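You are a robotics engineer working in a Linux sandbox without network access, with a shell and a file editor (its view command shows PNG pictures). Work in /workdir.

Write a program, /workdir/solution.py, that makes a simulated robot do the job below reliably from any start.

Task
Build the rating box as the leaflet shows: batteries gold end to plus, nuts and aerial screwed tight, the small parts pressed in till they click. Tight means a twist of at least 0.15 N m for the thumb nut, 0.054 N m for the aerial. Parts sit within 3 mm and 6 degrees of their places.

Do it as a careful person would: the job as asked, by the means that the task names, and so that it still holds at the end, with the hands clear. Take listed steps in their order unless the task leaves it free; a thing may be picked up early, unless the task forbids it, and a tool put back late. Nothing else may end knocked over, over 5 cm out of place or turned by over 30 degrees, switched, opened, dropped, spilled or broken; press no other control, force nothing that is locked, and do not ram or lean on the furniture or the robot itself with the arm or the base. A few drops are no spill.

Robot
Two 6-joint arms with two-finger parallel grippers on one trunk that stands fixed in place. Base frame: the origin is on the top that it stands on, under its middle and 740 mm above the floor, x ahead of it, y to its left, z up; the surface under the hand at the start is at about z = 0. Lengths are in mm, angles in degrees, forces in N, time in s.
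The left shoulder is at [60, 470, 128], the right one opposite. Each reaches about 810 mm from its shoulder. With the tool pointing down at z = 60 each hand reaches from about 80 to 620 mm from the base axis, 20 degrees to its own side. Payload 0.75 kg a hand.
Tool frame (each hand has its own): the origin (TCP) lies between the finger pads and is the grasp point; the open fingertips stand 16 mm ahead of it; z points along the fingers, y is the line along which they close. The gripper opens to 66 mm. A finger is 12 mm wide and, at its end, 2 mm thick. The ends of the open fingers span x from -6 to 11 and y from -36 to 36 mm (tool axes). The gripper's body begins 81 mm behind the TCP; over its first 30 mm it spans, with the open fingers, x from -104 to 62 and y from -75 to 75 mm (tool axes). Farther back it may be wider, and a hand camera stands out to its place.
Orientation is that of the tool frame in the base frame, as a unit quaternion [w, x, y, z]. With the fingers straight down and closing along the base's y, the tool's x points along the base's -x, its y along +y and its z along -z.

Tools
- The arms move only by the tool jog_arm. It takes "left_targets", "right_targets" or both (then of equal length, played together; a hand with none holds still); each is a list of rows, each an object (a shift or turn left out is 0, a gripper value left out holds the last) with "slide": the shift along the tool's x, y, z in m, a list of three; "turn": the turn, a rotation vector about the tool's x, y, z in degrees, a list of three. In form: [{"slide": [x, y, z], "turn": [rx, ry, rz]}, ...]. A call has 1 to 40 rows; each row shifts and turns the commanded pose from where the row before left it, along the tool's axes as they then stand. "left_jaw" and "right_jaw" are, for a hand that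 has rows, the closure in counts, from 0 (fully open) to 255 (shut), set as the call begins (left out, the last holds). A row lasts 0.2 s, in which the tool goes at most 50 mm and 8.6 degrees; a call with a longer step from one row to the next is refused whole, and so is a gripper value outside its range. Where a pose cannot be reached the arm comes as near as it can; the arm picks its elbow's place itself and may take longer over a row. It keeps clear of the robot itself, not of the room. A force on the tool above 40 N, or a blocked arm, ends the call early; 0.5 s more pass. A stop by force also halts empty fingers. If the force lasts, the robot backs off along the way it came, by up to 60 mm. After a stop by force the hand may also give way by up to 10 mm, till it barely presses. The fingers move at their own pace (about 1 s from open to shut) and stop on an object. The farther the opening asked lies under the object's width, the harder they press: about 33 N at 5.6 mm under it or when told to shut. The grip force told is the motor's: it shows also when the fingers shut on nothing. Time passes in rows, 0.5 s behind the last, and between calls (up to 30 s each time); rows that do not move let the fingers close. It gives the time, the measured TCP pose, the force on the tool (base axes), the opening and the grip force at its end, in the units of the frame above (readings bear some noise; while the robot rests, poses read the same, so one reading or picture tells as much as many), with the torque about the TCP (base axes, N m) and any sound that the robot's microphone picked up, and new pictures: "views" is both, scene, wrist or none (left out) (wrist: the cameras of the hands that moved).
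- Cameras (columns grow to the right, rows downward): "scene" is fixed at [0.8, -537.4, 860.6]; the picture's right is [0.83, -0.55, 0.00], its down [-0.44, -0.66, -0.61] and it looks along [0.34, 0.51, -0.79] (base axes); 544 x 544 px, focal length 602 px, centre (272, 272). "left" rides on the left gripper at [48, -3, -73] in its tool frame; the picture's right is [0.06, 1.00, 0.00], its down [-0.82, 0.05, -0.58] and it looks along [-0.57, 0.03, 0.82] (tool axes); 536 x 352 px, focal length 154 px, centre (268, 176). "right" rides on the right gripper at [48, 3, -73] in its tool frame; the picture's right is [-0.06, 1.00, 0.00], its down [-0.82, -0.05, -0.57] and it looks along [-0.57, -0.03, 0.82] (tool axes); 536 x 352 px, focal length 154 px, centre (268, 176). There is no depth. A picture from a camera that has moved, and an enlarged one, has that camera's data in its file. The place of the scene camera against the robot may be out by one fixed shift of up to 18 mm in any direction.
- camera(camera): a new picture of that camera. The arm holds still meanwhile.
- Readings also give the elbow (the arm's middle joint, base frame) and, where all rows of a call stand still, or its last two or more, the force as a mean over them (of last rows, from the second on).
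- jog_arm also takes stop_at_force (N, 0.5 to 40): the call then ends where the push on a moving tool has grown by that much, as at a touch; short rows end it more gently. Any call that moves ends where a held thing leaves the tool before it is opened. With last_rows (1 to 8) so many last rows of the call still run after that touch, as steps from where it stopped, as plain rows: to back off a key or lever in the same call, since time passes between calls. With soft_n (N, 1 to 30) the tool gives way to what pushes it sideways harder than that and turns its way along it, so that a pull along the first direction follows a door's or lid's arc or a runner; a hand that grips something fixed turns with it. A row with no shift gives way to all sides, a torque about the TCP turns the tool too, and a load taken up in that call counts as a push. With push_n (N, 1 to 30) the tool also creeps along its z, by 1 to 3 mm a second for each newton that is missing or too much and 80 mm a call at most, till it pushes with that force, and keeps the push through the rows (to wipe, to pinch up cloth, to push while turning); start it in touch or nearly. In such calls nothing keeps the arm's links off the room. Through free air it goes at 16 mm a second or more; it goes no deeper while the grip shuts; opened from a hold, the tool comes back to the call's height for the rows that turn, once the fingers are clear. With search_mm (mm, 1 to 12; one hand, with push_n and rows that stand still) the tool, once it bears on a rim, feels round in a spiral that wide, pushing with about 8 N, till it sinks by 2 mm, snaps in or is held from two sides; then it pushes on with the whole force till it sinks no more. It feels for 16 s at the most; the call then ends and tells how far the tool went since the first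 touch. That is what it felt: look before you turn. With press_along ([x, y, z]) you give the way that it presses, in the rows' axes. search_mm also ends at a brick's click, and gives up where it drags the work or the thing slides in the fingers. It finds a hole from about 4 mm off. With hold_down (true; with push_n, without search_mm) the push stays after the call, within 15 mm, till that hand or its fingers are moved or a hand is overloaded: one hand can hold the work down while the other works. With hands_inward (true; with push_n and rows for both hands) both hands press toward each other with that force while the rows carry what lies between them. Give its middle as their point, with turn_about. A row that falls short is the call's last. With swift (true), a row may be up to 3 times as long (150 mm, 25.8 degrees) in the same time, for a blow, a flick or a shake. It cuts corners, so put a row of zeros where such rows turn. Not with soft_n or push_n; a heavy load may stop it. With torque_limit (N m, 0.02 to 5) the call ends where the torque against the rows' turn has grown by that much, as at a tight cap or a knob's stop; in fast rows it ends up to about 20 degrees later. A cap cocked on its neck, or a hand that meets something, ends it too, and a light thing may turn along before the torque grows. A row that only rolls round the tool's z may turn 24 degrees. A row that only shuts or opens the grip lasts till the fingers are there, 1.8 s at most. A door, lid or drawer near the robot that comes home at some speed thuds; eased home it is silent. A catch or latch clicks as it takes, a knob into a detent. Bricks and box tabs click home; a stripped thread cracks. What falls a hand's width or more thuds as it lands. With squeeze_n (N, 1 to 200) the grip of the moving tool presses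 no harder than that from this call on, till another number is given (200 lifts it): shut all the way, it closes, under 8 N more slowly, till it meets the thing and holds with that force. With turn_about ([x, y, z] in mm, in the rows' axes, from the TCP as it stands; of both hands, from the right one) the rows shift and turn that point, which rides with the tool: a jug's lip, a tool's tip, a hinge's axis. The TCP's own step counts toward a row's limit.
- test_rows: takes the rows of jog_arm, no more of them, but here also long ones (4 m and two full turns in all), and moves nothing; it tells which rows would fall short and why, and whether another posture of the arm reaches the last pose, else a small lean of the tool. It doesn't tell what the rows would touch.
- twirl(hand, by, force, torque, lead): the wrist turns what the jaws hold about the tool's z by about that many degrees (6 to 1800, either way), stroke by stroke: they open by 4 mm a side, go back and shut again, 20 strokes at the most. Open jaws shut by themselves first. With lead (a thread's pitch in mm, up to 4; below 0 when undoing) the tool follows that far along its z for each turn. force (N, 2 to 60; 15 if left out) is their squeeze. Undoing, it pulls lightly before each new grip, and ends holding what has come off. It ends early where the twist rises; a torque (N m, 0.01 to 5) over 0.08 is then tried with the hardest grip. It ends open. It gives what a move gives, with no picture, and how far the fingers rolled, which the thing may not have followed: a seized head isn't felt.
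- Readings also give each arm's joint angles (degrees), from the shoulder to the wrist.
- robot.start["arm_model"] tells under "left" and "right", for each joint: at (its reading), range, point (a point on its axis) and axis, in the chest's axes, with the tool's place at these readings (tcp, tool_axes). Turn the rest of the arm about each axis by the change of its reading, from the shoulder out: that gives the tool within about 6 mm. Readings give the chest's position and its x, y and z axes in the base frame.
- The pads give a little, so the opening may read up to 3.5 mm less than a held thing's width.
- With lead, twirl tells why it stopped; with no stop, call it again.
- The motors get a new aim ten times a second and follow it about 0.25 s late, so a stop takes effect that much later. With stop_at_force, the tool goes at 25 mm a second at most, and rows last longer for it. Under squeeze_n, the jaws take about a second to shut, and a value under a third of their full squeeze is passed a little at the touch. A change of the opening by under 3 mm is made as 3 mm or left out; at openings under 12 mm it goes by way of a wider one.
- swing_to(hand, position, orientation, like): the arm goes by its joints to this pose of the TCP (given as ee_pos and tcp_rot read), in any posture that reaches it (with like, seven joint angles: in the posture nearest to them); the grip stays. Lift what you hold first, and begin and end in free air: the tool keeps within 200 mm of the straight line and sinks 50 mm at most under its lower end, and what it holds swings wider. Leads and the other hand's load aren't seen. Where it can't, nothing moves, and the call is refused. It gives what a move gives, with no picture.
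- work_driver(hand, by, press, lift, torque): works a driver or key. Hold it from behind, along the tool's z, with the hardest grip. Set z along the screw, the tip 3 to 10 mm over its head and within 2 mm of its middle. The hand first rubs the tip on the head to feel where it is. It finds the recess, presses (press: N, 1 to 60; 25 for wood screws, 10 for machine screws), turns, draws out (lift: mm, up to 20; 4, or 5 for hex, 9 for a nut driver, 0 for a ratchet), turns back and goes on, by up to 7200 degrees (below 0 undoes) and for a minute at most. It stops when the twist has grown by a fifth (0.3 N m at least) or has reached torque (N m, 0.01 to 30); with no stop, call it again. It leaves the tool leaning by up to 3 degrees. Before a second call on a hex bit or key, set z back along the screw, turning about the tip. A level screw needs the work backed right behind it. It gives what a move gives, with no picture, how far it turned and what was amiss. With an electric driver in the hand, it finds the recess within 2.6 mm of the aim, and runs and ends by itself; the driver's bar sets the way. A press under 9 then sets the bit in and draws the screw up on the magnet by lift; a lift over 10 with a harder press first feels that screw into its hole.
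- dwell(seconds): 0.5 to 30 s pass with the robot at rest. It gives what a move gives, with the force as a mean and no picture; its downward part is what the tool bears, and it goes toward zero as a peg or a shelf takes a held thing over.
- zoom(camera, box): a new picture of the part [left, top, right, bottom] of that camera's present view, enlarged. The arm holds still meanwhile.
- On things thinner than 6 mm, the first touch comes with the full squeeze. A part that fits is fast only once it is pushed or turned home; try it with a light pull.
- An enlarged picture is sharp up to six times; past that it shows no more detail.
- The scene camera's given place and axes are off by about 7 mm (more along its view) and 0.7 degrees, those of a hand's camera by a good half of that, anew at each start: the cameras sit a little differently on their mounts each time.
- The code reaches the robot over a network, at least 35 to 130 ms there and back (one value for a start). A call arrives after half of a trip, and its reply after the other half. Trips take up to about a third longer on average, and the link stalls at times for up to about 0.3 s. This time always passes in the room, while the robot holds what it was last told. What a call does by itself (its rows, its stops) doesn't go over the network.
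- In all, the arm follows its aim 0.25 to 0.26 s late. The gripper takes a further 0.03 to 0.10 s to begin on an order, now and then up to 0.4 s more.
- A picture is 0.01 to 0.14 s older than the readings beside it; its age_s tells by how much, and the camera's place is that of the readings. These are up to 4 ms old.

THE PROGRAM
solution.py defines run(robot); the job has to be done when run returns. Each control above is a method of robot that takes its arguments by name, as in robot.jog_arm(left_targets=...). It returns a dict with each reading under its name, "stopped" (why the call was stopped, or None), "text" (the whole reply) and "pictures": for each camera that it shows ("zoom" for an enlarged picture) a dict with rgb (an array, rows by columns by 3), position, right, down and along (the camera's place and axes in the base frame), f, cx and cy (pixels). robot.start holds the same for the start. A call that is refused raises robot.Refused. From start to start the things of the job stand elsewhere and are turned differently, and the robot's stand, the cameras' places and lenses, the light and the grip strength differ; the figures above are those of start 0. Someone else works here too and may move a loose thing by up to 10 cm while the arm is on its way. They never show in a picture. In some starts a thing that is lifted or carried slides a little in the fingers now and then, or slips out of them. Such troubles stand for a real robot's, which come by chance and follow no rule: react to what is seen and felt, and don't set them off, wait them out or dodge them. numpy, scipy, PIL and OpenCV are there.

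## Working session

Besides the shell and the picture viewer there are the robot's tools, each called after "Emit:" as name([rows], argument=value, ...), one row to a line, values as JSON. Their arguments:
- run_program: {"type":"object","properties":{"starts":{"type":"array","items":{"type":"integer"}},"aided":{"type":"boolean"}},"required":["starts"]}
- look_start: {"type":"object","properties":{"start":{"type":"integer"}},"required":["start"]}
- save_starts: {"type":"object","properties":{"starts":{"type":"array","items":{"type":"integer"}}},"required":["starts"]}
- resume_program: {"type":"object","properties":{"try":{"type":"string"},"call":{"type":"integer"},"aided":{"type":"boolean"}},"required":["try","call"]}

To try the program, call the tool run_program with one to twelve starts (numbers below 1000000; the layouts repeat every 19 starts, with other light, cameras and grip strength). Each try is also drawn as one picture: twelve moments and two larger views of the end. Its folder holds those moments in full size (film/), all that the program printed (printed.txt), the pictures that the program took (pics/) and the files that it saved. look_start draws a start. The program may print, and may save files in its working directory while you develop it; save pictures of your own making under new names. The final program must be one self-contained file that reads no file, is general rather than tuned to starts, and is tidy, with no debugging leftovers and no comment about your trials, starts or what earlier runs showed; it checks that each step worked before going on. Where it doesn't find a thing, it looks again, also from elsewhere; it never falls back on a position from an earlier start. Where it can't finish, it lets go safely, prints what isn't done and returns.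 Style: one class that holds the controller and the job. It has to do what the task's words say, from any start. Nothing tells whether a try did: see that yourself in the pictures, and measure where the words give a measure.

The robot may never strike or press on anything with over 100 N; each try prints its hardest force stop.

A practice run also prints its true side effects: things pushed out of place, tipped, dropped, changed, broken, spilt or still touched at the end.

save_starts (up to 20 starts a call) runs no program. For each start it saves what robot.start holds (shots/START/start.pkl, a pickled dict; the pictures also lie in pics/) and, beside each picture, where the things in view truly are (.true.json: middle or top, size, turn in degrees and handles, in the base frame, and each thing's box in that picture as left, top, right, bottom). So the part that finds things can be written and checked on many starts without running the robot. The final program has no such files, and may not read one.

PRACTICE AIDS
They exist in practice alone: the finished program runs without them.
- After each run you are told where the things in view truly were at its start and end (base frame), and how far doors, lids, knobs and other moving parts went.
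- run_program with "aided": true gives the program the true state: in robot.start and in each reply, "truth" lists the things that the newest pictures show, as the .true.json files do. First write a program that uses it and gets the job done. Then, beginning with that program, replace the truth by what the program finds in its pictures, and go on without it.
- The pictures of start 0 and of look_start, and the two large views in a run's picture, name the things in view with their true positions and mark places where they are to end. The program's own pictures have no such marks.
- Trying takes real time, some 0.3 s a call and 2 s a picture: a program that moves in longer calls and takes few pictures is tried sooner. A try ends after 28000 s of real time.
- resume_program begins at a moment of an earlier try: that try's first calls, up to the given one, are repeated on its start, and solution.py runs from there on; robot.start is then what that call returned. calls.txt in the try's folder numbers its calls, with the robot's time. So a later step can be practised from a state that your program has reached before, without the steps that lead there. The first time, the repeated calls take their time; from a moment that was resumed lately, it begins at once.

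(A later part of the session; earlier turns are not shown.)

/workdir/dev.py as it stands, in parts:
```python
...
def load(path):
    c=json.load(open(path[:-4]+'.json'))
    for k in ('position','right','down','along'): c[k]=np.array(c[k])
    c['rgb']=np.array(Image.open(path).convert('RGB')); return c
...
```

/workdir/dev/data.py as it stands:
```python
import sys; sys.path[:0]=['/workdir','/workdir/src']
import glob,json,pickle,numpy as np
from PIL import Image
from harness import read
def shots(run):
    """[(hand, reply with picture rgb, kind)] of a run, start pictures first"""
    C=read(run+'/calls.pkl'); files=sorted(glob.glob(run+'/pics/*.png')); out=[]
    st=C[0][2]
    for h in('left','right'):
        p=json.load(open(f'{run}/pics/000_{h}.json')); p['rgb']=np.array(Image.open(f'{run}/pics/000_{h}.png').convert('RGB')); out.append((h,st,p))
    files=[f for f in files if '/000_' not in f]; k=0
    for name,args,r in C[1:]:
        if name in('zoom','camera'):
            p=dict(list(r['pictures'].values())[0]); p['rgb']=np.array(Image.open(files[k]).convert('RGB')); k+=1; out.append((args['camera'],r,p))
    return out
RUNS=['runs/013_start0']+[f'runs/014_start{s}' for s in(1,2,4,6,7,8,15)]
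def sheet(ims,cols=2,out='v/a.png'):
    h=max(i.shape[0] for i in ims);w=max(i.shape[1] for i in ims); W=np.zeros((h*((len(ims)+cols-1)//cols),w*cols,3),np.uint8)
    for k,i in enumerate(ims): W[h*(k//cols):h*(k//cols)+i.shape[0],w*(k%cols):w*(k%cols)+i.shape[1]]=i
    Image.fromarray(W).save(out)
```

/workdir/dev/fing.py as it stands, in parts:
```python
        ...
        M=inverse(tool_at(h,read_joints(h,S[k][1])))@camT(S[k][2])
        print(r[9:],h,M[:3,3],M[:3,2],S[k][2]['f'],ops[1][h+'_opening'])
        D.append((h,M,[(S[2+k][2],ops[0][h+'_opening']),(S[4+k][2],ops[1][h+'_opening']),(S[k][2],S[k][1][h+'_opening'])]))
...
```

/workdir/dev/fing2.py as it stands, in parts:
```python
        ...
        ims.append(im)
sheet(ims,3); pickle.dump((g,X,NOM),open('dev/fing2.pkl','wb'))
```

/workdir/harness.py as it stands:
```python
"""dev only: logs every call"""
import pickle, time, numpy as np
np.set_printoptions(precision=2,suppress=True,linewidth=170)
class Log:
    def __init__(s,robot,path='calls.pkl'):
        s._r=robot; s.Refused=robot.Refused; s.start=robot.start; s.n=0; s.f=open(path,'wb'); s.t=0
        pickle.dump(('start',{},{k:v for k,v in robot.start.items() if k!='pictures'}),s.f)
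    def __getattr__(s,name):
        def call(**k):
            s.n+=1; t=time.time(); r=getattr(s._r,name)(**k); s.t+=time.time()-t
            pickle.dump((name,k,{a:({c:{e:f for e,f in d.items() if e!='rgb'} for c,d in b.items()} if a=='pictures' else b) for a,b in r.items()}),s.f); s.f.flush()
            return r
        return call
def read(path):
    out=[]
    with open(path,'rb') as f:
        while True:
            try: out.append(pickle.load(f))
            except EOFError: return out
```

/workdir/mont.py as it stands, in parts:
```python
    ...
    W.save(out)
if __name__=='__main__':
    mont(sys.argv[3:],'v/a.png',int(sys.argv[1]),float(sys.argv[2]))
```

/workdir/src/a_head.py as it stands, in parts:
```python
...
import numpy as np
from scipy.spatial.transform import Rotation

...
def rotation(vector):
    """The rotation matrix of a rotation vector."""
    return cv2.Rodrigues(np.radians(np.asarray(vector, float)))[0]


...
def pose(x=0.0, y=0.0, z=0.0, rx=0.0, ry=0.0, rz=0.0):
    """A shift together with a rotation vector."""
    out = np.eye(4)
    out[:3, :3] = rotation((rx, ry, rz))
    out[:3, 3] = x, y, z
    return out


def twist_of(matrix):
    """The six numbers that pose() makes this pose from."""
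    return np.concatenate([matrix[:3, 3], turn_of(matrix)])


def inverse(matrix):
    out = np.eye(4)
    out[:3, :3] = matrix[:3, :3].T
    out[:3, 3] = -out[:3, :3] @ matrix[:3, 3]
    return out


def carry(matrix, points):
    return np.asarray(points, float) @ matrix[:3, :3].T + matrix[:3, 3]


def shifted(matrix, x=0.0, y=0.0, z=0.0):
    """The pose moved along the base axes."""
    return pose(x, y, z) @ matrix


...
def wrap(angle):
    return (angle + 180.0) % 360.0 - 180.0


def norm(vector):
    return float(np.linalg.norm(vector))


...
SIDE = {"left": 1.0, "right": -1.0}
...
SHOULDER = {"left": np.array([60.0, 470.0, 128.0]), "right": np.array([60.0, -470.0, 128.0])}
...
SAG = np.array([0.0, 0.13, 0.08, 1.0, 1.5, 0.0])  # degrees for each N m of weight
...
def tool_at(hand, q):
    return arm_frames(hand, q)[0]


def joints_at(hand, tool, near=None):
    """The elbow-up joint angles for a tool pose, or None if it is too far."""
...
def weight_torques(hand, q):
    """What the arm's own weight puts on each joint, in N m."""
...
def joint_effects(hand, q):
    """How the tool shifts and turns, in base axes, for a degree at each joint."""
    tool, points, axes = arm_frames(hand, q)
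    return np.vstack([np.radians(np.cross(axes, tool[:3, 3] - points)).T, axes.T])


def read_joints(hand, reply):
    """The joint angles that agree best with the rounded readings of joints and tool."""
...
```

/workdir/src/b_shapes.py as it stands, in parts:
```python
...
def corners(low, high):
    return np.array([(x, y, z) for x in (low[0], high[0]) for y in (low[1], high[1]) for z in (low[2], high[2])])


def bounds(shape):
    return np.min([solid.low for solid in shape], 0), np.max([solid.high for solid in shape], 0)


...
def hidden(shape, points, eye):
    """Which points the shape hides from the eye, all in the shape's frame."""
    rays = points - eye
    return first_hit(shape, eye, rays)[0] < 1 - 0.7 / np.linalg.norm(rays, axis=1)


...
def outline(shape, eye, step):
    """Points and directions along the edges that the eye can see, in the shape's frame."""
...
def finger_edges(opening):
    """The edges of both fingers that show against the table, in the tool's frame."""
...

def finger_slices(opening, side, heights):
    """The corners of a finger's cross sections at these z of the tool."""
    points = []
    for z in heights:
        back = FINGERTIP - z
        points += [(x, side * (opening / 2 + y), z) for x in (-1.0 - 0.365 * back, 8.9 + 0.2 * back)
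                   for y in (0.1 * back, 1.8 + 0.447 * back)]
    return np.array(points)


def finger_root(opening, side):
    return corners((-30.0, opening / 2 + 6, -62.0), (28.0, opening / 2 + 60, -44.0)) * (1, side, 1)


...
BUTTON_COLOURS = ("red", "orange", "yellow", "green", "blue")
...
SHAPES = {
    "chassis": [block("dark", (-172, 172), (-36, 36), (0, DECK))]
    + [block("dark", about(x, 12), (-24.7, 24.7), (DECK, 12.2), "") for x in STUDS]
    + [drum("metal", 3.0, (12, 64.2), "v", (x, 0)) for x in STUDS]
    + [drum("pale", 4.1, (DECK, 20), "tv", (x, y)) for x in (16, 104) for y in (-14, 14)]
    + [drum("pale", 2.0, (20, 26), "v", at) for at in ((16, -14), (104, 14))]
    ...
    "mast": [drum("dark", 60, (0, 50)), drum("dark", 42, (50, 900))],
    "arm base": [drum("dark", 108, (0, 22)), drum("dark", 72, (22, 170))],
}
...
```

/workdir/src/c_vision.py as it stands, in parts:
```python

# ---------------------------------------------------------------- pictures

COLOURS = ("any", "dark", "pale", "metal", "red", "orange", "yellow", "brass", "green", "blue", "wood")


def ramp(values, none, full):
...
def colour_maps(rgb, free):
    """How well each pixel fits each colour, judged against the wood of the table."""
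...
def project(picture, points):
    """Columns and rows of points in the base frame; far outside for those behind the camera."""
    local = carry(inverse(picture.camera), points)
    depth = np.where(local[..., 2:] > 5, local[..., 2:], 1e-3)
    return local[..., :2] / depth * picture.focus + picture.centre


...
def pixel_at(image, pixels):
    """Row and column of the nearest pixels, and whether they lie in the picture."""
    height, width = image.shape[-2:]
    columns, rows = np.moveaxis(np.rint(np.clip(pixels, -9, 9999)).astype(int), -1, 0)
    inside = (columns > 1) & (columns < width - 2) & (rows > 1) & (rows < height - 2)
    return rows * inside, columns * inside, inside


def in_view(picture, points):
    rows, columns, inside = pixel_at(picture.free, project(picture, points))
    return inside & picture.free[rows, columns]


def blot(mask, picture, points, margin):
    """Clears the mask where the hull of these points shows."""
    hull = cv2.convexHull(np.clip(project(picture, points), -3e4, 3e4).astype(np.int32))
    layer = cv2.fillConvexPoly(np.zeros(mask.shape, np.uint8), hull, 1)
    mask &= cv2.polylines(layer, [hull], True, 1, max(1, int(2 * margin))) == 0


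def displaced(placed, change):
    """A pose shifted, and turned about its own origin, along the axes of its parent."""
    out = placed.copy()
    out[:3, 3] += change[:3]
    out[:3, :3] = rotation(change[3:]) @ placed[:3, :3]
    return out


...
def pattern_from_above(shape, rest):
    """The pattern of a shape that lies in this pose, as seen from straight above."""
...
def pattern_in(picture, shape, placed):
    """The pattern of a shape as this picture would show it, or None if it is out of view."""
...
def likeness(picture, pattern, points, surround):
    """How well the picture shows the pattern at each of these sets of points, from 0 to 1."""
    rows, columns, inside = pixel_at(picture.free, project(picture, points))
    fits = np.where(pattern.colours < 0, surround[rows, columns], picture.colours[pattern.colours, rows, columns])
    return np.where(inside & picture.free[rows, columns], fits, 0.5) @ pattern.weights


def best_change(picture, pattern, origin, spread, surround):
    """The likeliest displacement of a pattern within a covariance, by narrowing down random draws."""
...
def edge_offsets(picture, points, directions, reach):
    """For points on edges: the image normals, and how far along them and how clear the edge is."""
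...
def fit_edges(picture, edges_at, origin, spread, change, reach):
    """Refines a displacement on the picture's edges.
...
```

```bash
cd /workdir; cat >> src/b_shapes.py <<'E'

OWN_COLOUR = {"chassis": "dark", "hood": "pale", "leaflet": "pale", "board": "green", "battery": "blue", "radio": "pale",
              "buzzer": "dark", "nut": "brass", "knob": "dark", "lens": "pale", "aerial": "dark",
              **{colour: colour for colour in BUTTON_COLOURS}}
LARGE = ("chassis", "hood", "leaflet")
ROUND = ("battery", "buzzer", "nut", "knob", "lens", "aerial") + BUTTON_COLOURS
PARTS = ("battery", "battery", "board", "radio", "buzzer", "nut", "nut") + BUTTON_COLOURS + ("knob", "lens", "aerial")
LAID_OUT = {"leaflet": pose(z=1, ry=62), "board": pose(z=18), "battery": pose(z=15, ry=80), "lens": pose(z=20, rx=180),
            "aerial": pose(z=4)}
E
cat >> src/c_vision.py <<'E'


def table_guesses(picture, kind, rest, allowed, surround):
    """The poses on the table at which the picture is most like this thing, lying as in rest."""
    pattern = pattern_from_above(SHAPES[kind], rest)
    own = pattern.points[pattern.colours >= 0]
    width, length = np.sort(np.ptp(own[:, :2], axis=0))
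    step = np.clip(width / 5, 3.0, 16.0)
    spins = kind in ROUND and abs(rest[2, 2]) > 0.99
    yaw_step = 360.0 if spins else math.degrees(2 * step / length)
    middle = own.mean(0)
    cells = np.mgrid[TABLE_X[0]:TABLE_X[1]:step, TABLE_Y[0]:TABLE_Y[1]:step, 0:1].reshape(3, -1).T
    rows, columns, inside = pixel_at(allowed, project(picture, cells + (0, 0, middle[2])))
    coloured = cv2.dilate(picture.colours[COLOURS.index(OWN_COLOUR[kind])] * allowed, np.ones((7, 7)))
    cells = cells[inside & allowed[rows, columns] & (coloured[rows, columns] > 0.5)]
    if not len(cells):
        return []
    yaws = np.arange(0, 360, yaw_step)
    turned = [(pattern.points - middle * (1, 1, 0)) @ rotation((0, 0, yaw)).T for yaw in yaws]
    scores = np.array([likeness(picture, pattern, cells[:, None] + points, surround) for points in turned])
    guesses = []
    while len(guesses) < 4 and scores.max() > 0.55:
        yaw, cell = np.unravel_index(scores.argmax(), scores.shape)
        guesses.append(pose(*cells[cell], rz=yaws[yaw]) @ pose(*-middle[:2]) @ rest)
        near = np.linalg.norm(cells - cells[cell], axis=1) < max(0.8 * width, 0.3 * length)
        scores[np.ix_(np.abs(wrap(yaws - yaws[yaw])) < 50, near)] = 0
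    return [(guess, (0.6 * step, 0.6 * step, 0, 0, 0, 0 if spins else 0.6 * yaw_step)) for guess in guesses]
E
python3 - <<'E'
s=open('/workdir/src/c_vision.py').read()
s=s.replace('''"green", "blue", "wood")
''','''"green", "blue", "wood")
TABLE_X, TABLE_Y = (-70.0, 760.0), (-570.0, 570.0)  # where things are looked for
''',1)
open('/workdir/src/c_vision.py','w').write(s)
E
cat > src/d_class.py <<'E'


# ---------------------------------------------------------------- the controller and the job

JOINT_ERROR = (0.4, 0.4, 0.4, 2.5, 2.5, 2.5)
JOINT_PLAY = np.array([0.08, 0.12, 0.12, 0.6, 0.6, 0.4])
JOINT_GIVE = (0.0, 0.08, 0.12, 1.2, 1.2, 0.0)
BASE_ERROR = (4.0, 4.0, 2.5)
MOUNT_ERROR = (3.5, 3.0, 4.5, 0.3, 0.3, 0.3)


class RatingBox:
    """Keeps one joint estimate of the arms' errors and the things' poses, and does the job with it."""

    def __init__(self, robot):
        self.robot = robot
        self.covariance = np.zeros((0, 0))
        self.arms = {hand: self.new_arm(hand) for hand in SIDE}
        self.things = [self.new_thing(kind) for kind in LARGE + PARTS]
        self.chassis, self.hood, self.leaflet = self.things[:3]
        self.fixtures = [(SHAPES["mast"], pose())] + [(SHAPES["arm base"], pose(*at[:2])) for at in SHOULDER.values()]
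        self.sightings = []
        self.overviews = []

    def new_slot(self, deviations):
        first = len(self.covariance)
        self.covariance = block_diag(self.covariance, np.diag(np.square(deviations)))
        return slice(first, len(self.covariance))

    def new_thing(self, kind):
        return SimpleNamespace(kind=kind, shape=SHAPES[kind], parent=None, pose=None, slot=self.new_slot(np.zeros(6)),
                               fitted=False)

    def new_arm(self, hand):
        start = self.robot.start
        q = read_joints(hand, start)
        mount = inverse(tool_at(hand, q)) @ camera_pose(start["pictures"][hand])
        return SimpleNamespace(
            q=q, aim=q - SAG * weight_torques(hand, q), lead=np.zeros(6), opening=start[hand + "_opening"],
            force=np.zeros(3), load=None, errors=np.zeros(21), given_mount=mount, seen_at=q,
            focus=start["pictures"][hand]["f"], size=np.array(start["pictures"][hand]["rgb"].shape[1::-1]),
            slot=self.new_slot(np.concatenate([JOINT_ERROR, JOINT_PLAY, JOINT_GIVE, BASE_ERROR])),
            camera=SimpleNamespace(parent=hand, pose=mount, slot=self.new_slot(MOUNT_ERROR)))

    # ------------------------------------------------------------ the estimate

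    def bend(self, hand, q):
        """How far the joints truly are from these readings."""
        errors = self.arms[hand].errors
        return errors[:6] + errors[6:12] + errors[12:18] * weight_torques(hand, q)

    def locate(self, frame):
        """The true pose of a hand, camera or thing, and how it moves with each estimated error."""
        effects = np.zeros((6, len(self.covariance)))
        if frame is None:
            return np.eye(4), effects
        if isinstance(frame, str):
            arm = self.arms[frame]
            q = arm.q + self.bend(frame, arm.q)
            joints = joint_effects(frame, q)
            effects[:, arm.slot] = np.hstack([joints, joints, joints * weight_torques(frame, arm.q), np.eye(6, 3)])
            return shifted(tool_at(frame, q), *arm.errors[18:]), effects
        parent, effects = self.locate(frame.parent)
        placed = parent @ frame.pose
        effects = levered(effects, placed[:3, 3] - parent[:3, 3])
        effects[:, frame.slot] += np.kron(np.eye(2), parent[:3, :3])
        return placed, effects

    def where(self, frame):
        return self.locate(frame)[0]

    def known(self):
        return [thing for thing in self.things if thing.pose is not None]

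    def put(self, thing, parent, placed, deviations):
        """Starts a new estimate of a thing's pose in its parent's frame."""
        thing.parent, thing.pose = parent, placed
        self.covariance[thing.slot] = 0
        self.covariance[:, thing.slot] = 0
        self.loosen(thing, deviations)

    def loosen(self, thing, deviations):
        self.covariance[thing.slot, thing.slot] += np.diag(np.square(deviations))

    def rattle(self, hand, kept):
        """Forgets all but this share of where the joints lie within their play."""
        arm = self.arms[hand]
        play = slice(arm.slot.start + 6, arm.slot.start + 12)
        arm.errors[6:12] *= kept
        self.covariance[play] *= kept
        self.covariance[:, play] *= kept
        self.covariance[play, play] += np.diag((1 - kept ** 2) * JOINT_PLAY ** 2)

    def against_camera(self, picture, frame):
        """A frame's pose, and its movement relative to the picture's camera for each estimated error."""
        picture.camera, camera_effects = self.locate(self.arms[picture.hand].camera)
        placed, effects = self.locate(frame)
        return placed, effects - levered(camera_effects, placed[:3, 3] - picture.camera[:3, 3])

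    def absorb(self, effects, fit, floor, final=True):
        """Takes an edge fit into the estimate; floor is the covariance that no fit gets below."""
        damping = np.linalg.inv(np.eye(6) + fit.certainty @ floor)
        certainty, evidence = damping @ fit.certainty, damping @ fit.evidence
        shared = self.covariance @ effects.T
        gain = shared @ np.linalg.inv(np.eye(6) + certainty @ effects @ shared)
        change = gain @ evidence
        for arm in self.arms.values():
            arm.errors += change[arm.slot]
        for frame in self.known() + [arm.camera for arm in self.arms.values()]:
            frame.pose = displaced(frame.pose, change[frame.slot])
        if final:
            covariance = self.covariance - gain @ certainty @ shared.T
            self.covariance = (covariance + covariance.T) / 2

    # ------------------------------------------------------------ seeing

    def develop(self, hand, shot):
        """Turns a hand camera's shot into a picture to measure in."""
        arm = self.arms[hand]
        arm.q = joints_at(hand, camera_pose(shot) @ inverse(arm.given_mount), arm.q)
        self.rattle(hand, math.exp(-norm(arm.q - arm.seen_at) / 150 - 0.002))
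        arm.seen_at = arm.q
        rgb = cv2.GaussianBlur(shot["rgb"].astype(np.float32), (0, 0), 0.8)
        picture = SimpleNamespace(hand=hand, rgb=rgb, focus=shot["f"], centre=np.array([shot["cx"], shot["cy"]]) - 0.5,
                                  camera=arm.camera.pose, free=np.ones(rgb.shape[:2], bool))
        for side in (-1, 1):
            blot(picture.free, picture, finger_slices(arm.opening, side, (16, -44)), 1 + picture.focus / 150)
            blot(picture.free, picture, finger_root(arm.opening, side), 4)
        picture.camera = self.where(arm.camera)
        picture.colours = colour_maps(rgb, picture.free)
        return picture

    def measure_mount(self, pictures):
        """Finds where a camera sits on its hand, from pictures of the fingers at different openings."""
        camera = self.arms[pictures[0][0].hand].camera
        shifts = np.mgrid[-14:14.1:1.4, -11.2:11.3:1.4, -16.8:16.9:1.4].reshape(3, -1).T
        contrast = 0
        for picture, opening in pictures:
            picture.camera = camera.pose
            lines = finger_edges(opening)[::2]
            normals = edge_offsets(picture, lines[:, :3], lines[:, 3:], 1)[0]
            normals *= np.sign(((project(picture, lines[:, :3]) - project(picture, finger_core(lines, opening))) * normals)
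                               .sum(1, keepdims=True))
            pixels = project(picture, lines[:, :3] - shifts[:, None])
            light = np.log(picture.rgb.mean(2) + 10)
            outside, inside = (light[pixel_at(light, pixels + 4 * way * normals)[:2]] for way in (1, -1))
            contrast = contrast + np.clip(outside - inside, -0.5, 0.5).mean(1)
        self.put(camera, camera.parent, shifted(camera.pose, *shifts[contrast.argmax()]), MOUNT_ERROR)
        for reach, (picture, opening) in [(5, pictures[0]), (5, pictures[1])] * 2 + [(2, each) for each in pictures]:
            tool, effects = self.against_camera(picture, picture.hand)
            lines = finger_edges(opening)

            def edges_at(change):
                moved = displaced(tool, change)
                return carry(moved, lines[:, :3]), lines[:, 3:] @ moved[:3, :3].T

            fit = fit_edges(picture, edges_at, tool[:3, 3], effects @ self.covariance @ effects.T, np.zeros(6), reach)
            self.absorb(effects, fit, np.diag(np.square([0.08, 0.08, 0.08, 0.15, 0.15, 0.15])), final=reach == 2)
        return fit.share > 0.6

    def blocked(self, picture, points, but):
        """Which of these points lie behind a thing other than the one named."""
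        eye = picture.camera[:3, 3]
        covered = np.zeros(len(points), bool)
        pixels = project(picture, points)
        for thing in self.known():
            if thing is not but:
                placed = self.where(thing)
                box = project(picture, carry(placed, corners(*bounds(thing.shape))))
                if (box.max(0) > pixels.min(0)).all() and (box.min(0) < pixels.max(0)).all():
                    covered |= hidden(thing.shape, carry(inverse(placed), points), carry(inverse(placed), eye))
        return covered

    def surround(self, picture, kind):
        own = picture.colours[COLOURS.index(OWN_COLOUR[kind])]
        return np.maximum(picture.colours[-1], 0.7) * (1 - own)

    def match(self, picture, thing, placed, spread):
        """Looks for a thing's colours near a pose. Gives the displacement, a score and the share in view."""
        pattern = pattern_in(picture, thing.shape, placed)
        if pattern is None:
            return np.zeros(6), 0.0, 0.0
        clear = ~self.blocked(picture, pattern.points, thing)
        if pattern.weights[clear].sum() < 0.15:
            return np.zeros(6), 0.0, 0.0
        pattern = SimpleNamespace(points=pattern.points[clear], colours=pattern.colours[clear],
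                                  weights=pattern.weights[clear] / pattern.weights[clear].sum())
        change, score = best_change(picture, pattern, placed[:3, 3], spread, self.surround(picture, thing.kind))
        seen = pattern.weights @ in_view(picture, carry(displaced(placed, change) @ inverse(placed), pattern.points))
        return change, 0.5 + (score - 0.5) / max(seen, 0.3), seen * clear.mean()

    def fit(self, picture, thing, placed, spread, change):
        """Fits a thing's edges, beginning at this displacement from a pose."""
        eye = picture.camera[:3, 3]
        scale = picture.focus / norm(placed[:3, 3] - eye)

        def edges_at(change):
            moved = displaced(placed, change)
            lines = outline(thing.shape, carry(inverse(moved), eye), min(3.5 / scale, 4.0))
            points, directions = carry(moved, lines[:, :3]), lines[:, 3:] @ moved[:3, :3].T
            keep = in_view(picture, points) & ~self.blocked(picture, points, thing)
            return points[keep], directions[keep]

        return fit_edges(picture, edges_at, placed[:3, 3], spread, change, np.clip(2.0 * scale, 3, 8))

    def track(self, picture, thing, least=0.3):
        """Measures a thing that should be in the picture. Gives True, False, or None if too little of it shows."""
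        for last in (False, True):
            placed, effects = self.against_camera(picture, thing)
            spread = effects @ self.covariance @ effects.T
            change, score, seen = self.match(picture, thing, placed, spread)
            if seen < least:
                return None
            fit = self.fit(picture, thing, placed, spread, change) if score > 0.6 else None
            self.trace('track', picture, thing, locals())
            if fit is None or fit.share < 0.4:
                return False
            sight = placed[:3, 3] - picture.camera[:3, 3]
            extent = np.ptp(fit.points, axis=0).max()
            floor = np.diag(np.square([0.12] * 3 + [math.degrees(0.35 / extent) + 0.03] * 3))
            floor[:3, :3] += np.outer(sight, sight) * (0.5 * norm(sight) / picture.focus / extent) ** 2
            final = last or (norm(fit.change[:3]) < 5 and norm(fit.change[3:]) < 2)
            self.absorb(effects, fit, floor, final)
            if final:
                picture.camera = self.where(self.arms[picture.hand].camera)
                return True

    def open_table(self, picture, but=None):
        """The pixels that neither the robot nor a known thing covers."""
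        allowed = picture.free.copy()
        for shape, placed in self.fixtures + [(thing.shape, self.where(thing)) for thing in self.known() if thing is not but]:
            for solid in shape[:2]:
                top = min(solid.high[2], max(picture.camera[2, 3] - 120, 60))
                blot(allowed, picture, carry(placed, rim_points(solid, top)), 0)
        return allowed

    def spot(self, picture, thing, rests, allowed):
        """Where on the table the picture may show this thing: (score, pose), the best first."""
        found = []
        for rest in rests:
            for guess, deviations in table_guesses(picture, thing.kind, rest, allowed, self.surround(picture, thing.kind)):
                self.put(thing, None, guess, (300, 300, 0, 0, 0, 0))
                effects = self.against_camera(picture, thing)[1]
                spread = effects @ self.covariance @ effects.T
                sideways = np.eye(6)[[0, 1, 5]]
                spread -= spread @ sideways.T @ np.linalg.solve(sideways @ spread @ sideways.T + 1e-3 * np.eye(3), sideways @ spread)
                spread += np.diag(np.square(deviations))
                change, score, seen = self.match(picture, thing, guess, spread)
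                fit = self.fit(picture, thing, guess, spread, change) if score > 0.6 and seen > 0.4 else None
                self.trace('spot', picture, thing, locals())
                if fit is not None:
                    flat = displaced(guess, fit.change * (1, 1, 0, 0, 0, 1))
                    found.append(((0.7 * score + 0.3 * fit.share) * (0.9 + 0.1 * seen), flat))
                thing.pose = None
        return sorted(found, key=lambda each: -each[0])

    def trace(self, *args):
        pass
E
cat >> src/a_head.py <<'E'


def levered(effects, offset):
    """Shifts and turns of a frame, as they show at a point this far from its origin."""
    return np.vstack([effects[:3] + np.radians(np.cross(effects[3:].T, offset)).T, effects[3:]])


def camera_pose(shot):
    out = pose(*shot["position"])
    out[:3, :3] = Rotation.from_matrix(np.array([shot["right"], shot["down"], shot["along"]], float).T).as_matrix()
    return out
E
sed -i 's/^from scipy.spatial.transform import Rotation/from scipy.linalg import block_diag\nfrom scipy.spatial.transform import Rotation/' src/a_head.py
python3 - <<'E'
s=open('/workdir/src/b_shapes.py').read()
s=s.replace('''def finger_slices(''','''def finger_core(lines, opening):
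    """For each point on a finger's edge, a point well inside that finger."""
    return np.column_stack([np.full(len(lines), 2.0), np.sign(lines[:, 1]) * (opening / 2 + 6), np.full(len(lines), -8.0)])


def finger_slices(''',1)
s=s.replace('''def bounds(shape):''','''def rim_points(solid, top):
    """Points whose hull is the solid, cut off at this height."""
    if not solid.round:
        return corners(solid.low, (*solid.high[:2], top))
    angles = np.linspace(0, 2 * math.pi, 12, endpoint=False)
    rim = solid.centre + solid.radius * np.column_stack([np.cos(angles), np.sin(angles)])
    return np.array([(*point, z) for point in rim for z in (solid.low[2], top)])


def bounds(shape):''',1)
open('/workdir/src/b_shapes.py','w').write(s)
E
cat > build.sh <<'E'
#!/bin/bash
cd /workdir; cat src/[a-z]_*.py > box.py
E
chmod +x build.sh; ./build.sh
cat > dev/sv.py <<'E'
from data import *
from box import *
import time
np.set_printoptions(precision=2,suppress=True,linewidth=170)
def overlay(b,pic,k=1,things=None):
    im=cv2.resize(pic.rgb,None,fx=k,fy=k,interpolation=cv2.INTER_CUBIC).clip(0,255); im=(255*(im/255)**.75).astype(np.uint8)
    fr=cv2.resize(pic.free.astype(np.uint8),None,fx=k,fy=k,interpolation=cv2.INTER_NEAREST); im[cv2.morphologyEx(fr,cv2.MORPH_GRADIENT,np.ones((2,2)))>0]=(0,200,255)
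    for t in things or b.known():
        W=b.where(t); eye=pic.camera[:3,3]; L=outline(t.shape,carry(inverse(W),eye),1.); P=carry(W,L[:,:3]); P=P[~b.blocked(pic,P,t)]
        for u,v in (project(pic,P)+.5)*k:
            if 0<=u<im.shape[1] and 0<=v<im.shape[0]: im[int(v),int(u)]=(255,0,255)
    return im
KIND={'rating box chassis':'chassis','circuit board':'board','rating box hood':'hood','radio module':'radio','thumb nut':'nut','volume knob':'knob','lamp lens':'lens'}
kind_of=lambda n:KIND.get(n,n.split()[0])
def truth_of(S):
    T={}
    for h,r,p in S:
        for t in r.get('truth',[]): T[(t['name'],tuple(t['centre']))]=t
    return [(kind_of(t['name']),t) for t in T.values()]
def boot(run):
    S=shots(run); st=dict(S[0][1]); st['pictures']={'left':S[0][2],'right':S[1][2]}
    b=RatingBox(SimpleNamespace(start=st)); ops=[c[2] for c in read(run+'/calls.pkl') if c[0]=='jog_arm']
    for k,h in enumerate(SIDE):
        ps=[(b.develop(h,S[2+k+2*j][2]),ops[j][h+'_opening']) for j in(0,1)]
        ok=b.measure_mount(ps)
        if not ok: print('mount failed')
    return S,b
if __name__=='__main__':
    g,X,NOM=pickle.load(open('dev/fing2.pkl','rb')); ims=[]
    for i,run in enumerate(RUNS):
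        t=time.time(); S,b=boot(run); T=truth_of(S)
        print(run[9:],[b.arms[h].camera.pose[:3,3]-NOM[h][:3]-X[2*i+k,:3] for k,h in enumerate(SIDE)],round(time.time()-t,1))
        for j in(10,17):
            h=S[j][0]; pic=b.develop(h,S[j][2])
            for th in (b.chassis,b.hood):
                t=time.time()
                if th.pose is None:
                    f=b.spot(pic,th,[pose()],b.open_table(pic)); tt=[t for k,t in T if k==th.kind][0]
                    print('  ',h,th.kind,tt['centre'][:2],tt['yaw'],[(round(float(s),2),*np.round(twist_of(p)[[0,1,5]]).astype(int).tolist()) for s,p in f],round(time.time()-t,1))
                    if f and f[0][0]>.65: b.put(th,None,f[0][1],(30,30,.2,.05,.05,5))
                if th.pose is not None:
                    r=b.track(pic,th); print('     ',h,th.kind,r,twist_of(th.pose)[[0,1,5]],b.bend(h,b.arms[h].q))
            ims.append(overlay(b,pic))
    sheet(ims[:12],3)
E
python3 dev/sv.py
```

```text
start0 [array([-0.02, -0.4 ,  0.02]), array([-0.11,  0.35, -0.05])] 0.3
   left chassis [363.0, 20.0] -83.0 [(0.86, 359, 37, -83), (0.73, 361, 39, 96), (0.64, 496, -26, 90)] 0.5
      left chassis True [350.74  13.53 -83.23] [-0.03 -0.27 -0.19  2.3  -1.81  0.36]
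   left hood [491.0, 26.0] -88.0 [(0.67, 455, 15, -89), (0.61, 568, -13, -84)] 1.8
      left hood True [500.2   14.83 -88.8 ] [ 0.05  0.    0.02 -0.04 -3.37 -0.7 ]
      right chassis True [359.98  11.88 -85.74] [-0.36 -0.57 -0.35  3.36  0.14  2.61]
      right hood False [490.37  11.28 -90.75] [-0.36 -0.57 -0.35  3.36  0.14  2.61]
start1 [array([-0.01, -0.29,  0.04]), array([-0.05,  0.25,  0.04])] 0.3
   left chassis [321.0, -67.0] -92.0 [(0.9, 316, -67, -92), (0.73, 316, -67, 88), (0.6, 313, -183, 88)] 0.4
      left chassis True [319.82 -71.26 -91.92] [ 0.    0.33  0.22 -0.2  -0.99 -0.05]
   left hood [423.0, -17.0] -92.0 [(0.58, 399, 1, -92)] 1.4
      right chassis True [315.18 -68.05 -92.88] [-0.14 -0.32 -0.05  2.9  -0.18 -0.07]
   right hood [423.0, -17.0] -92.0 [(0.77, 418, -19, -93), (0.57, 384, -27, 102)] 1.4
      right hood True [418.95 -18.8  -93.19] [-0.14 -0.31 -0.03  2.88 -0.26 -0.13]
start2 [array([-0.06, -0.21,  0.08]), array([0.02, 0.36, 0.05])] 0.3
   left chassis [296.0, 46.0] 90.0 [(0.91, 306, 51, 89), (0.75, 306, 50, -90)] 0.4
      left chassis True [283.26  37.11  89.03] [-0.04 -0.04 -0.03  3.34 -0.09  0.3 ]
   left hood [393.0, 8.0] 89.0 [(0.71, 380, -1, -92)] 1.4
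      left hood True [377.6   -1.88 -91.7 ] [-0.05 -0.07 -0.05  3.65  0.02  0.34]
      right chassis True [288.81  40.31  89.29] [ 0.37 -0.07  0.29 -3.5  -0.51 -6.66]
      right hood True [384.59   2.36 -91.62] [ 0.36 -0.14  0.2  -3.41 -0.2  -6.76]
start4 [array([-0.  , -0.4 , -0.01]), array([-0.06,  0.15, -0.02])] 0.3
   left chassis [241.0, -2.0] -88.0 [(0.89, 237, -14, -88), (0.71, 238, -45, 92), (0.59, 233, 55, 92)] 0.6
      left chassis True [238.85  -4.65 -87.92] [ 0.01  0.07  0.05 -0.75  0.87 -0.03]
   left hood [397.0, -5.0] -93.0 [(0.64, 613, -9, -108)] 1.9
      right chassis True [244.9   -3.27 -87.84] [ 0.34  0.01  0.16 -1.35 -1.87 -5.74]
   right hood [397.0, -5.0] -93.0 [(0.53, 371, -7, 98)] 2.0
start6 [array([-0.05, -0.28,  0.07]), array([-0.07,  0.27, -0.05])] 0.3
   left chassis [211.0, 63.0] 96.0 [(0.9, 204, 58, 95), (0.65, 205, 93, -85), (0.58, 195, 147, 95), (0.56, 215, -25, -85)] 0.5
      left chassis True [207.85  63.65  95.2 ] [ 0.01 -0.26 -0.17 -0.73  0.59 -0.01]
   left hood [331.0, 32.0] -92.0 [(0.79, 328, 31, -93), (0.68, 327, 31, 87), (0.51, 745, 242, 74)] 2.0
      left hood True [325.39  28.97 -93.24] [-0.   -0.18 -0.12 -0.36  0.44  0.03]
      right chassis True [212.2   62.33  96.93] [ 0.21  0.08  0.2  -0.28 -3.15 -2.27]
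      right hood True [332.72  32.63 -91.7 ] [ 0.21 -0.02  0.13 -0.31 -2.96 -2.18]
start7 [array([ 1.16, -0.56, -3.1 ]), array([0.  , 0.34, 0.01])] 0.3
   left chassis [346.0, 82.0] -96.0 [(0.85, 369, 106, -96), (0.77, 368, 106, 84), (0.69, 382, 234, -99), (0.67, 386, 231, 80)] 0.5
      left chassis True [306.1   56.83 -95.52] [-0.12 -0.46 -0.31  9.82 -1.29  0.46]
   left hood [479.0, 155.0] 92.0 [(0.9, 438, 129, 93), (0.77, 430, 234, 93), (0.6, 654, 364, 121)] 2.0
      left hood True [463.28 134.36  92.34] [-0.06 -0.32 -0.23  6.71 -2.14 -0.23]
      right chassis True [334.9   76.74 -95.61] [ 0.03 -0.32  0.45  0.05 -0.1  -3.92]
      right hood None [467.92 149.79  92.51] [ 0.03 -0.32  0.45  0.05 -0.1  -3.92]
start8 [array([ 0.01, -0.4 ,  0.07]), array([-0.05,  0.31, -0.06])] 0.3
   left chassis [327.0, -10.0] -89.0 [(0.91, 300, -17, -89), (0.72, 300, -17, 90), (0.59, 303, -135, 91)] 0.4
      left chassis True [323.05  -9.19 -89.33] [ 0.04  0.03  0.02 -3.04 -0.48 -0.4 ]
   left hood [447.0, -172.0] -77.0 [(0.54, 535, 7, -93)] 1.2
      right chassis True [324.03  -6.28 -88.51] [-0.12 -0.32 -0.18  2.18 -2.27  1.76]
   right hood [447.0, -172.0] -77.0 [(0.66, 464, -253, -78)] 1.7
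      right hood True [ 448.23 -169.95  -76.67] [-0.06 -0.34 -0.15  1.61 -2.33  1.71]
start15 [array([-0.07, -0.18,  0.03]), array([-0.09,  0.4 , -0.08])] 0.3
   left chassis [340.0, -32.0] 92.0 [(0.93, 324, -28, 89), (0.67, 324, 4, -91)] 0.5
      left chassis True [324.3  -33.81  89.34] [-0.   -0.02 -0.01  0.3  -0.57  0.05]
   left hood [440.0, 70.0] -90.0 [(0.85, 431, 62, -93), (0.58, 652, -73, -60), (0.55, 543, 127, 87)] 1.7
      left hood True [435.32  61.73 -93.1 ] [ 0.01 -0.03 -0.02 -0.34 -0.84 -0.35]
      right chassis True [335.76 -33.87  90.62] [ 0.12  0.03  0.01 -2.27  1.34  0.33]
      right hood None [439.26  64.99 -91.5 ] [ 0.12  0.03  0.01 -2.27  1.34  0.33]
```

```bash
cd /workdir; ls; cat build.sh; wc -l src/*; cat src/a_head.py
```

```text
__pycache__
ba.pkl
ba.py
box.py
build.sh
c1.pkl
c2.pkl
dev
dev.py
fit0.py
geo0.py
harness.py
kd.pkl
kin.py
lib0.py
mont.py
pics
runs
shots
solution.py
src
start0
t1.py
t2.py
t3.py
t4.py
t5.py
t6.py
v
#!/bin/bash
cd /workdir; cat src/[a-z]_*.py > box.py
      0 src/__pycache__
    176 src/a_head.py
    210 src/b_shapes.py
    229 src/c_vision.py
    258 src/d_class.py
    873 total
"""Builds the rating box with two soft arms, guided by the cameras on the hands."""
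import math
import re
from types import SimpleNamespace

import cv2
import numpy as np
from scipy.linalg import block_diag
from scipy.spatial.transform import Rotation

# Lengths are in mm, angles in degrees, forces in N. Poses are 4 x 4 matrices.

# ---------------------------------------------------------------- poses


def rotation(vector):
    """The rotation matrix of a rotation vector."""
    return cv2.Rodrigues(np.radians(np.asarray(vector, float)))[0]


def turn_of(matrix):
    """The rotation vector of a rotation matrix or pose."""
    return Rotation.from_matrix(matrix[:3, :3]).as_rotvec(degrees=True)


def pose(x=0.0, y=0.0, z=0.0, rx=0.0, ry=0.0, rz=0.0):
    """A shift together with a rotation vector."""
    out = np.eye(4)
    out[:3, :3] = rotation((rx, ry, rz))
    out[:3, 3] = x, y, z
    return out


def twist_of(matrix):
    """The six numbers that pose() makes this pose from."""
    return np.concatenate([matrix[:3, 3], turn_of(matrix)])


def inverse(matrix):
    out = np.eye(4)
    out[:3, :3] = matrix[:3, :3].T
    out[:3, 3] = -out[:3, :3] @ matrix[:3, 3]
    return out


def carry(matrix, points):
    return np.asarray(points, float) @ matrix[:3, :3].T + matrix[:3, 3]


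def shifted(matrix, x=0.0, y=0.0, z=0.0):
    """The pose moved along the base axes."""
    return pose(x, y, z) @ matrix


def heading(matrix):
    return math.degrees(math.atan2(matrix[1, 0], matrix[0, 0]))


def wrap(angle):
    return (angle + 180.0) % 360.0 - 180.0


def norm(vector):
    return float(np.linalg.norm(vector))


def pointing_down(x, y, z, yaw=0.0, pitch=0.0):
    """A tool pose with the fingers down; pitch leans it about the closing axis."""
    return pose(x, y, z, rz=yaw) @ pose(ry=180.0 + pitch)


# ---------------------------------------------------------------- the arms

SIDE = {"left": 1.0, "right": -1.0}
OTHER = {"left": "right", "right": "left"}
SHOULDER = {"left": np.array([60.0, 470.0, 128.0]), "right": np.array([60.0, -470.0, 128.0])}
UPPER_ARM = (59.55, 300.0)
FOREARM = 300.0
WRIST_TO_TCP = 199.7
JOINT_LOW = np.array([-170.0, -100.0, 20.0, -170.0, -100.0, -168.0])
JOINT_HIGH = np.array([170.0, 67.0, 172.0, 170.0, 122.0, 168.0])
FRICTION = np.array([0.35, 0.68, 0.33, 0.12, 0.12, 0.38])  # lag of a moving joint behind its aim
SAG = np.array([0.0, 0.13, 0.08, 1.0, 1.5, 0.0])  # degrees for each N m of weight
FULL_OPENING = 66.0
FINGERTIP = 16.0


def arm_frames(hand, q):
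    """The tool's pose at these joint angles, and a point and the direction of each axis."""
    side = SIDE[hand]
    shoulder = SHOULDER[hand]
    waist = rotation((0, 0, -side * q[0]))
    elbow = shoulder + waist @ rotation((0, q[1], 0)) @ (UPPER_ARM[0], 0, UPPER_ARM[1])
    forearm = waist @ rotation((0, q[1] + q[2] - 90, 0))
    wrist = elbow + FOREARM * forearm[:, 0]
    rolled = forearm @ rotation((-side * q[3], 0, 0))
    palm = rolled @ rotation((0, q[4], 0)) @ rotation((-side * q[5], 0, 0))
    tool = np.eye(4)
    tool[:3, :3] = palm[:, ::-1] * (-1, 1, 1)
    tool[:3, 3] = wrist + WRIST_TO_TCP * palm[:, 0]
    points = np.array([shoulder, shoulder, elbow, wrist, wrist, wrist])
    axes = np.array([(0, 0, -side), waist[:, 1], waist[:, 1], -side * forearm[:, 0],
                     rolled[:, 1], -side * palm[:, 0]])
    return tool, points, axes


def tool_at(hand, q):
    return arm_frames(hand, q)[0]


def joints_at(hand, tool, near=None):
    """The elbow-up joint angles for a tool pose, or None if it is too far."""
    side = SIDE[hand]
    x, y, z = tool[:3, 3] - WRIST_TO_TCP * tool[:3, 2] - SHOULDER[hand]
    upper = math.hypot(*UPPER_ARM)
    span = math.sqrt(x * x + y * y + z * z)
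    if not 20.0 < span < upper + FOREARM:
        return None
    lift = math.atan2(z, math.hypot(x, y))
    at_shoulder = math.acos((upper ** 2 + span ** 2 - FOREARM ** 2) / (2 * upper * span))
    at_wrist = math.acos((FOREARM ** 2 + span ** 2 - upper ** 2) / (2 * FOREARM * span))
    q1 = -side * math.degrees(math.atan2(y, x))
    q2 = math.degrees(math.atan2(UPPER_ARM[1], UPPER_ARM[0]) - lift - at_shoulder)
    q3 = math.degrees(at_wrist - lift) + 90 - q2
    forearm = rotation((0, 0, -side * q1)) @ rotation((0, q2 + q3 - 90, 0))
    palm = forearm.T @ (tool[:3, 2::-1] * (1, 1, -1))
    q4 = -side * math.degrees(math.atan2(palm[1, 0], -palm[2, 0]))
    q5 = math.degrees(math.acos(np.clip(palm[0, 0], -1, 1)))
    q6 = -side * math.degrees(math.atan2(palm[0, 1], palm[0, 2]))
    q = np.array([q1, q2, q3, q4, q5, q6])
    if near is not None:
        flipped = np.array([q1, q2, q3, wrap(q4 + 180), -q5, wrap(q6 + 180)])
        q = min((q, flipped), key=lambda option: norm(wrap(option - near)))
        q = near + wrap(q - near)
    return q


def weight_torques(hand, q):
    """What the arm's own weight puts on each joint, in N m."""
    tool, points, axes = arm_frames(hand, q)
    masses = ((0.8, 0.3 * points[1] + 0.7 * points[2], 2), (0.75, 0.45 * points[2] + 0.55 * points[3], 3),
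              (0.9, carry(tool, (-15, 0, -105)), 6))
    torques = np.zeros(6)
    for mass, centre, joints in masses:
        arms = (centre - points[:joints]) / 1000
        torques[:joints] += 9.81 * mass * (arms[:, 0] * axes[:joints, 1] - arms[:, 1] * axes[:joints, 0])
    return torques


def joint_effects(hand, q):
    """How the tool shifts and turns, in base axes, for a degree at each joint."""
    tool, points, axes = arm_frames(hand, q)
    return np.vstack([np.radians(np.cross(axes, tool[:3, 3] - points)).T, axes.T])


def read_joints(hand, reply):
    """The joint angles that agree best with the rounded readings of joints and tool."""
    q = np.delete(np.array(reply[hand + "_joint angles"], float), 2)
    w, x, y, z = reply[hand + "_tcp_rot"]
    tool = tool_at(hand, q)
    turn = turn_of(Rotation.from_quat([x, y, z, w]).as_matrix() @ tool[:3, :3].T)
    miss = np.concatenate([reply[hand + "_ee_pos"] - tool[:3, 3], turn])
    weights = np.array([0.5, 0.5, 0.5, 0.9, 0.9, 0.9])
    effects = joint_effects(hand, q) * weights[:, None]
    return q + np.linalg.solve(effects.T @ effects + np.eye(6), effects.T @ (miss * weights))


def levered(effects, offset):
    """Shifts and turns of a frame, as they show at a point this far from its origin."""
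    return np.vstack([effects[:3] + np.radians(np.cross(effects[3:].T, offset)).T, effects[3:]])


def camera_pose(shot):
    out = pose(*shot["position"])
    out[:3, :3] = Rotation.from_matrix(np.array([shot["right"], shot["down"], shot["along"]], float).T).as_matrix()
    return outwc: src/__pycache__: Is a directory
```

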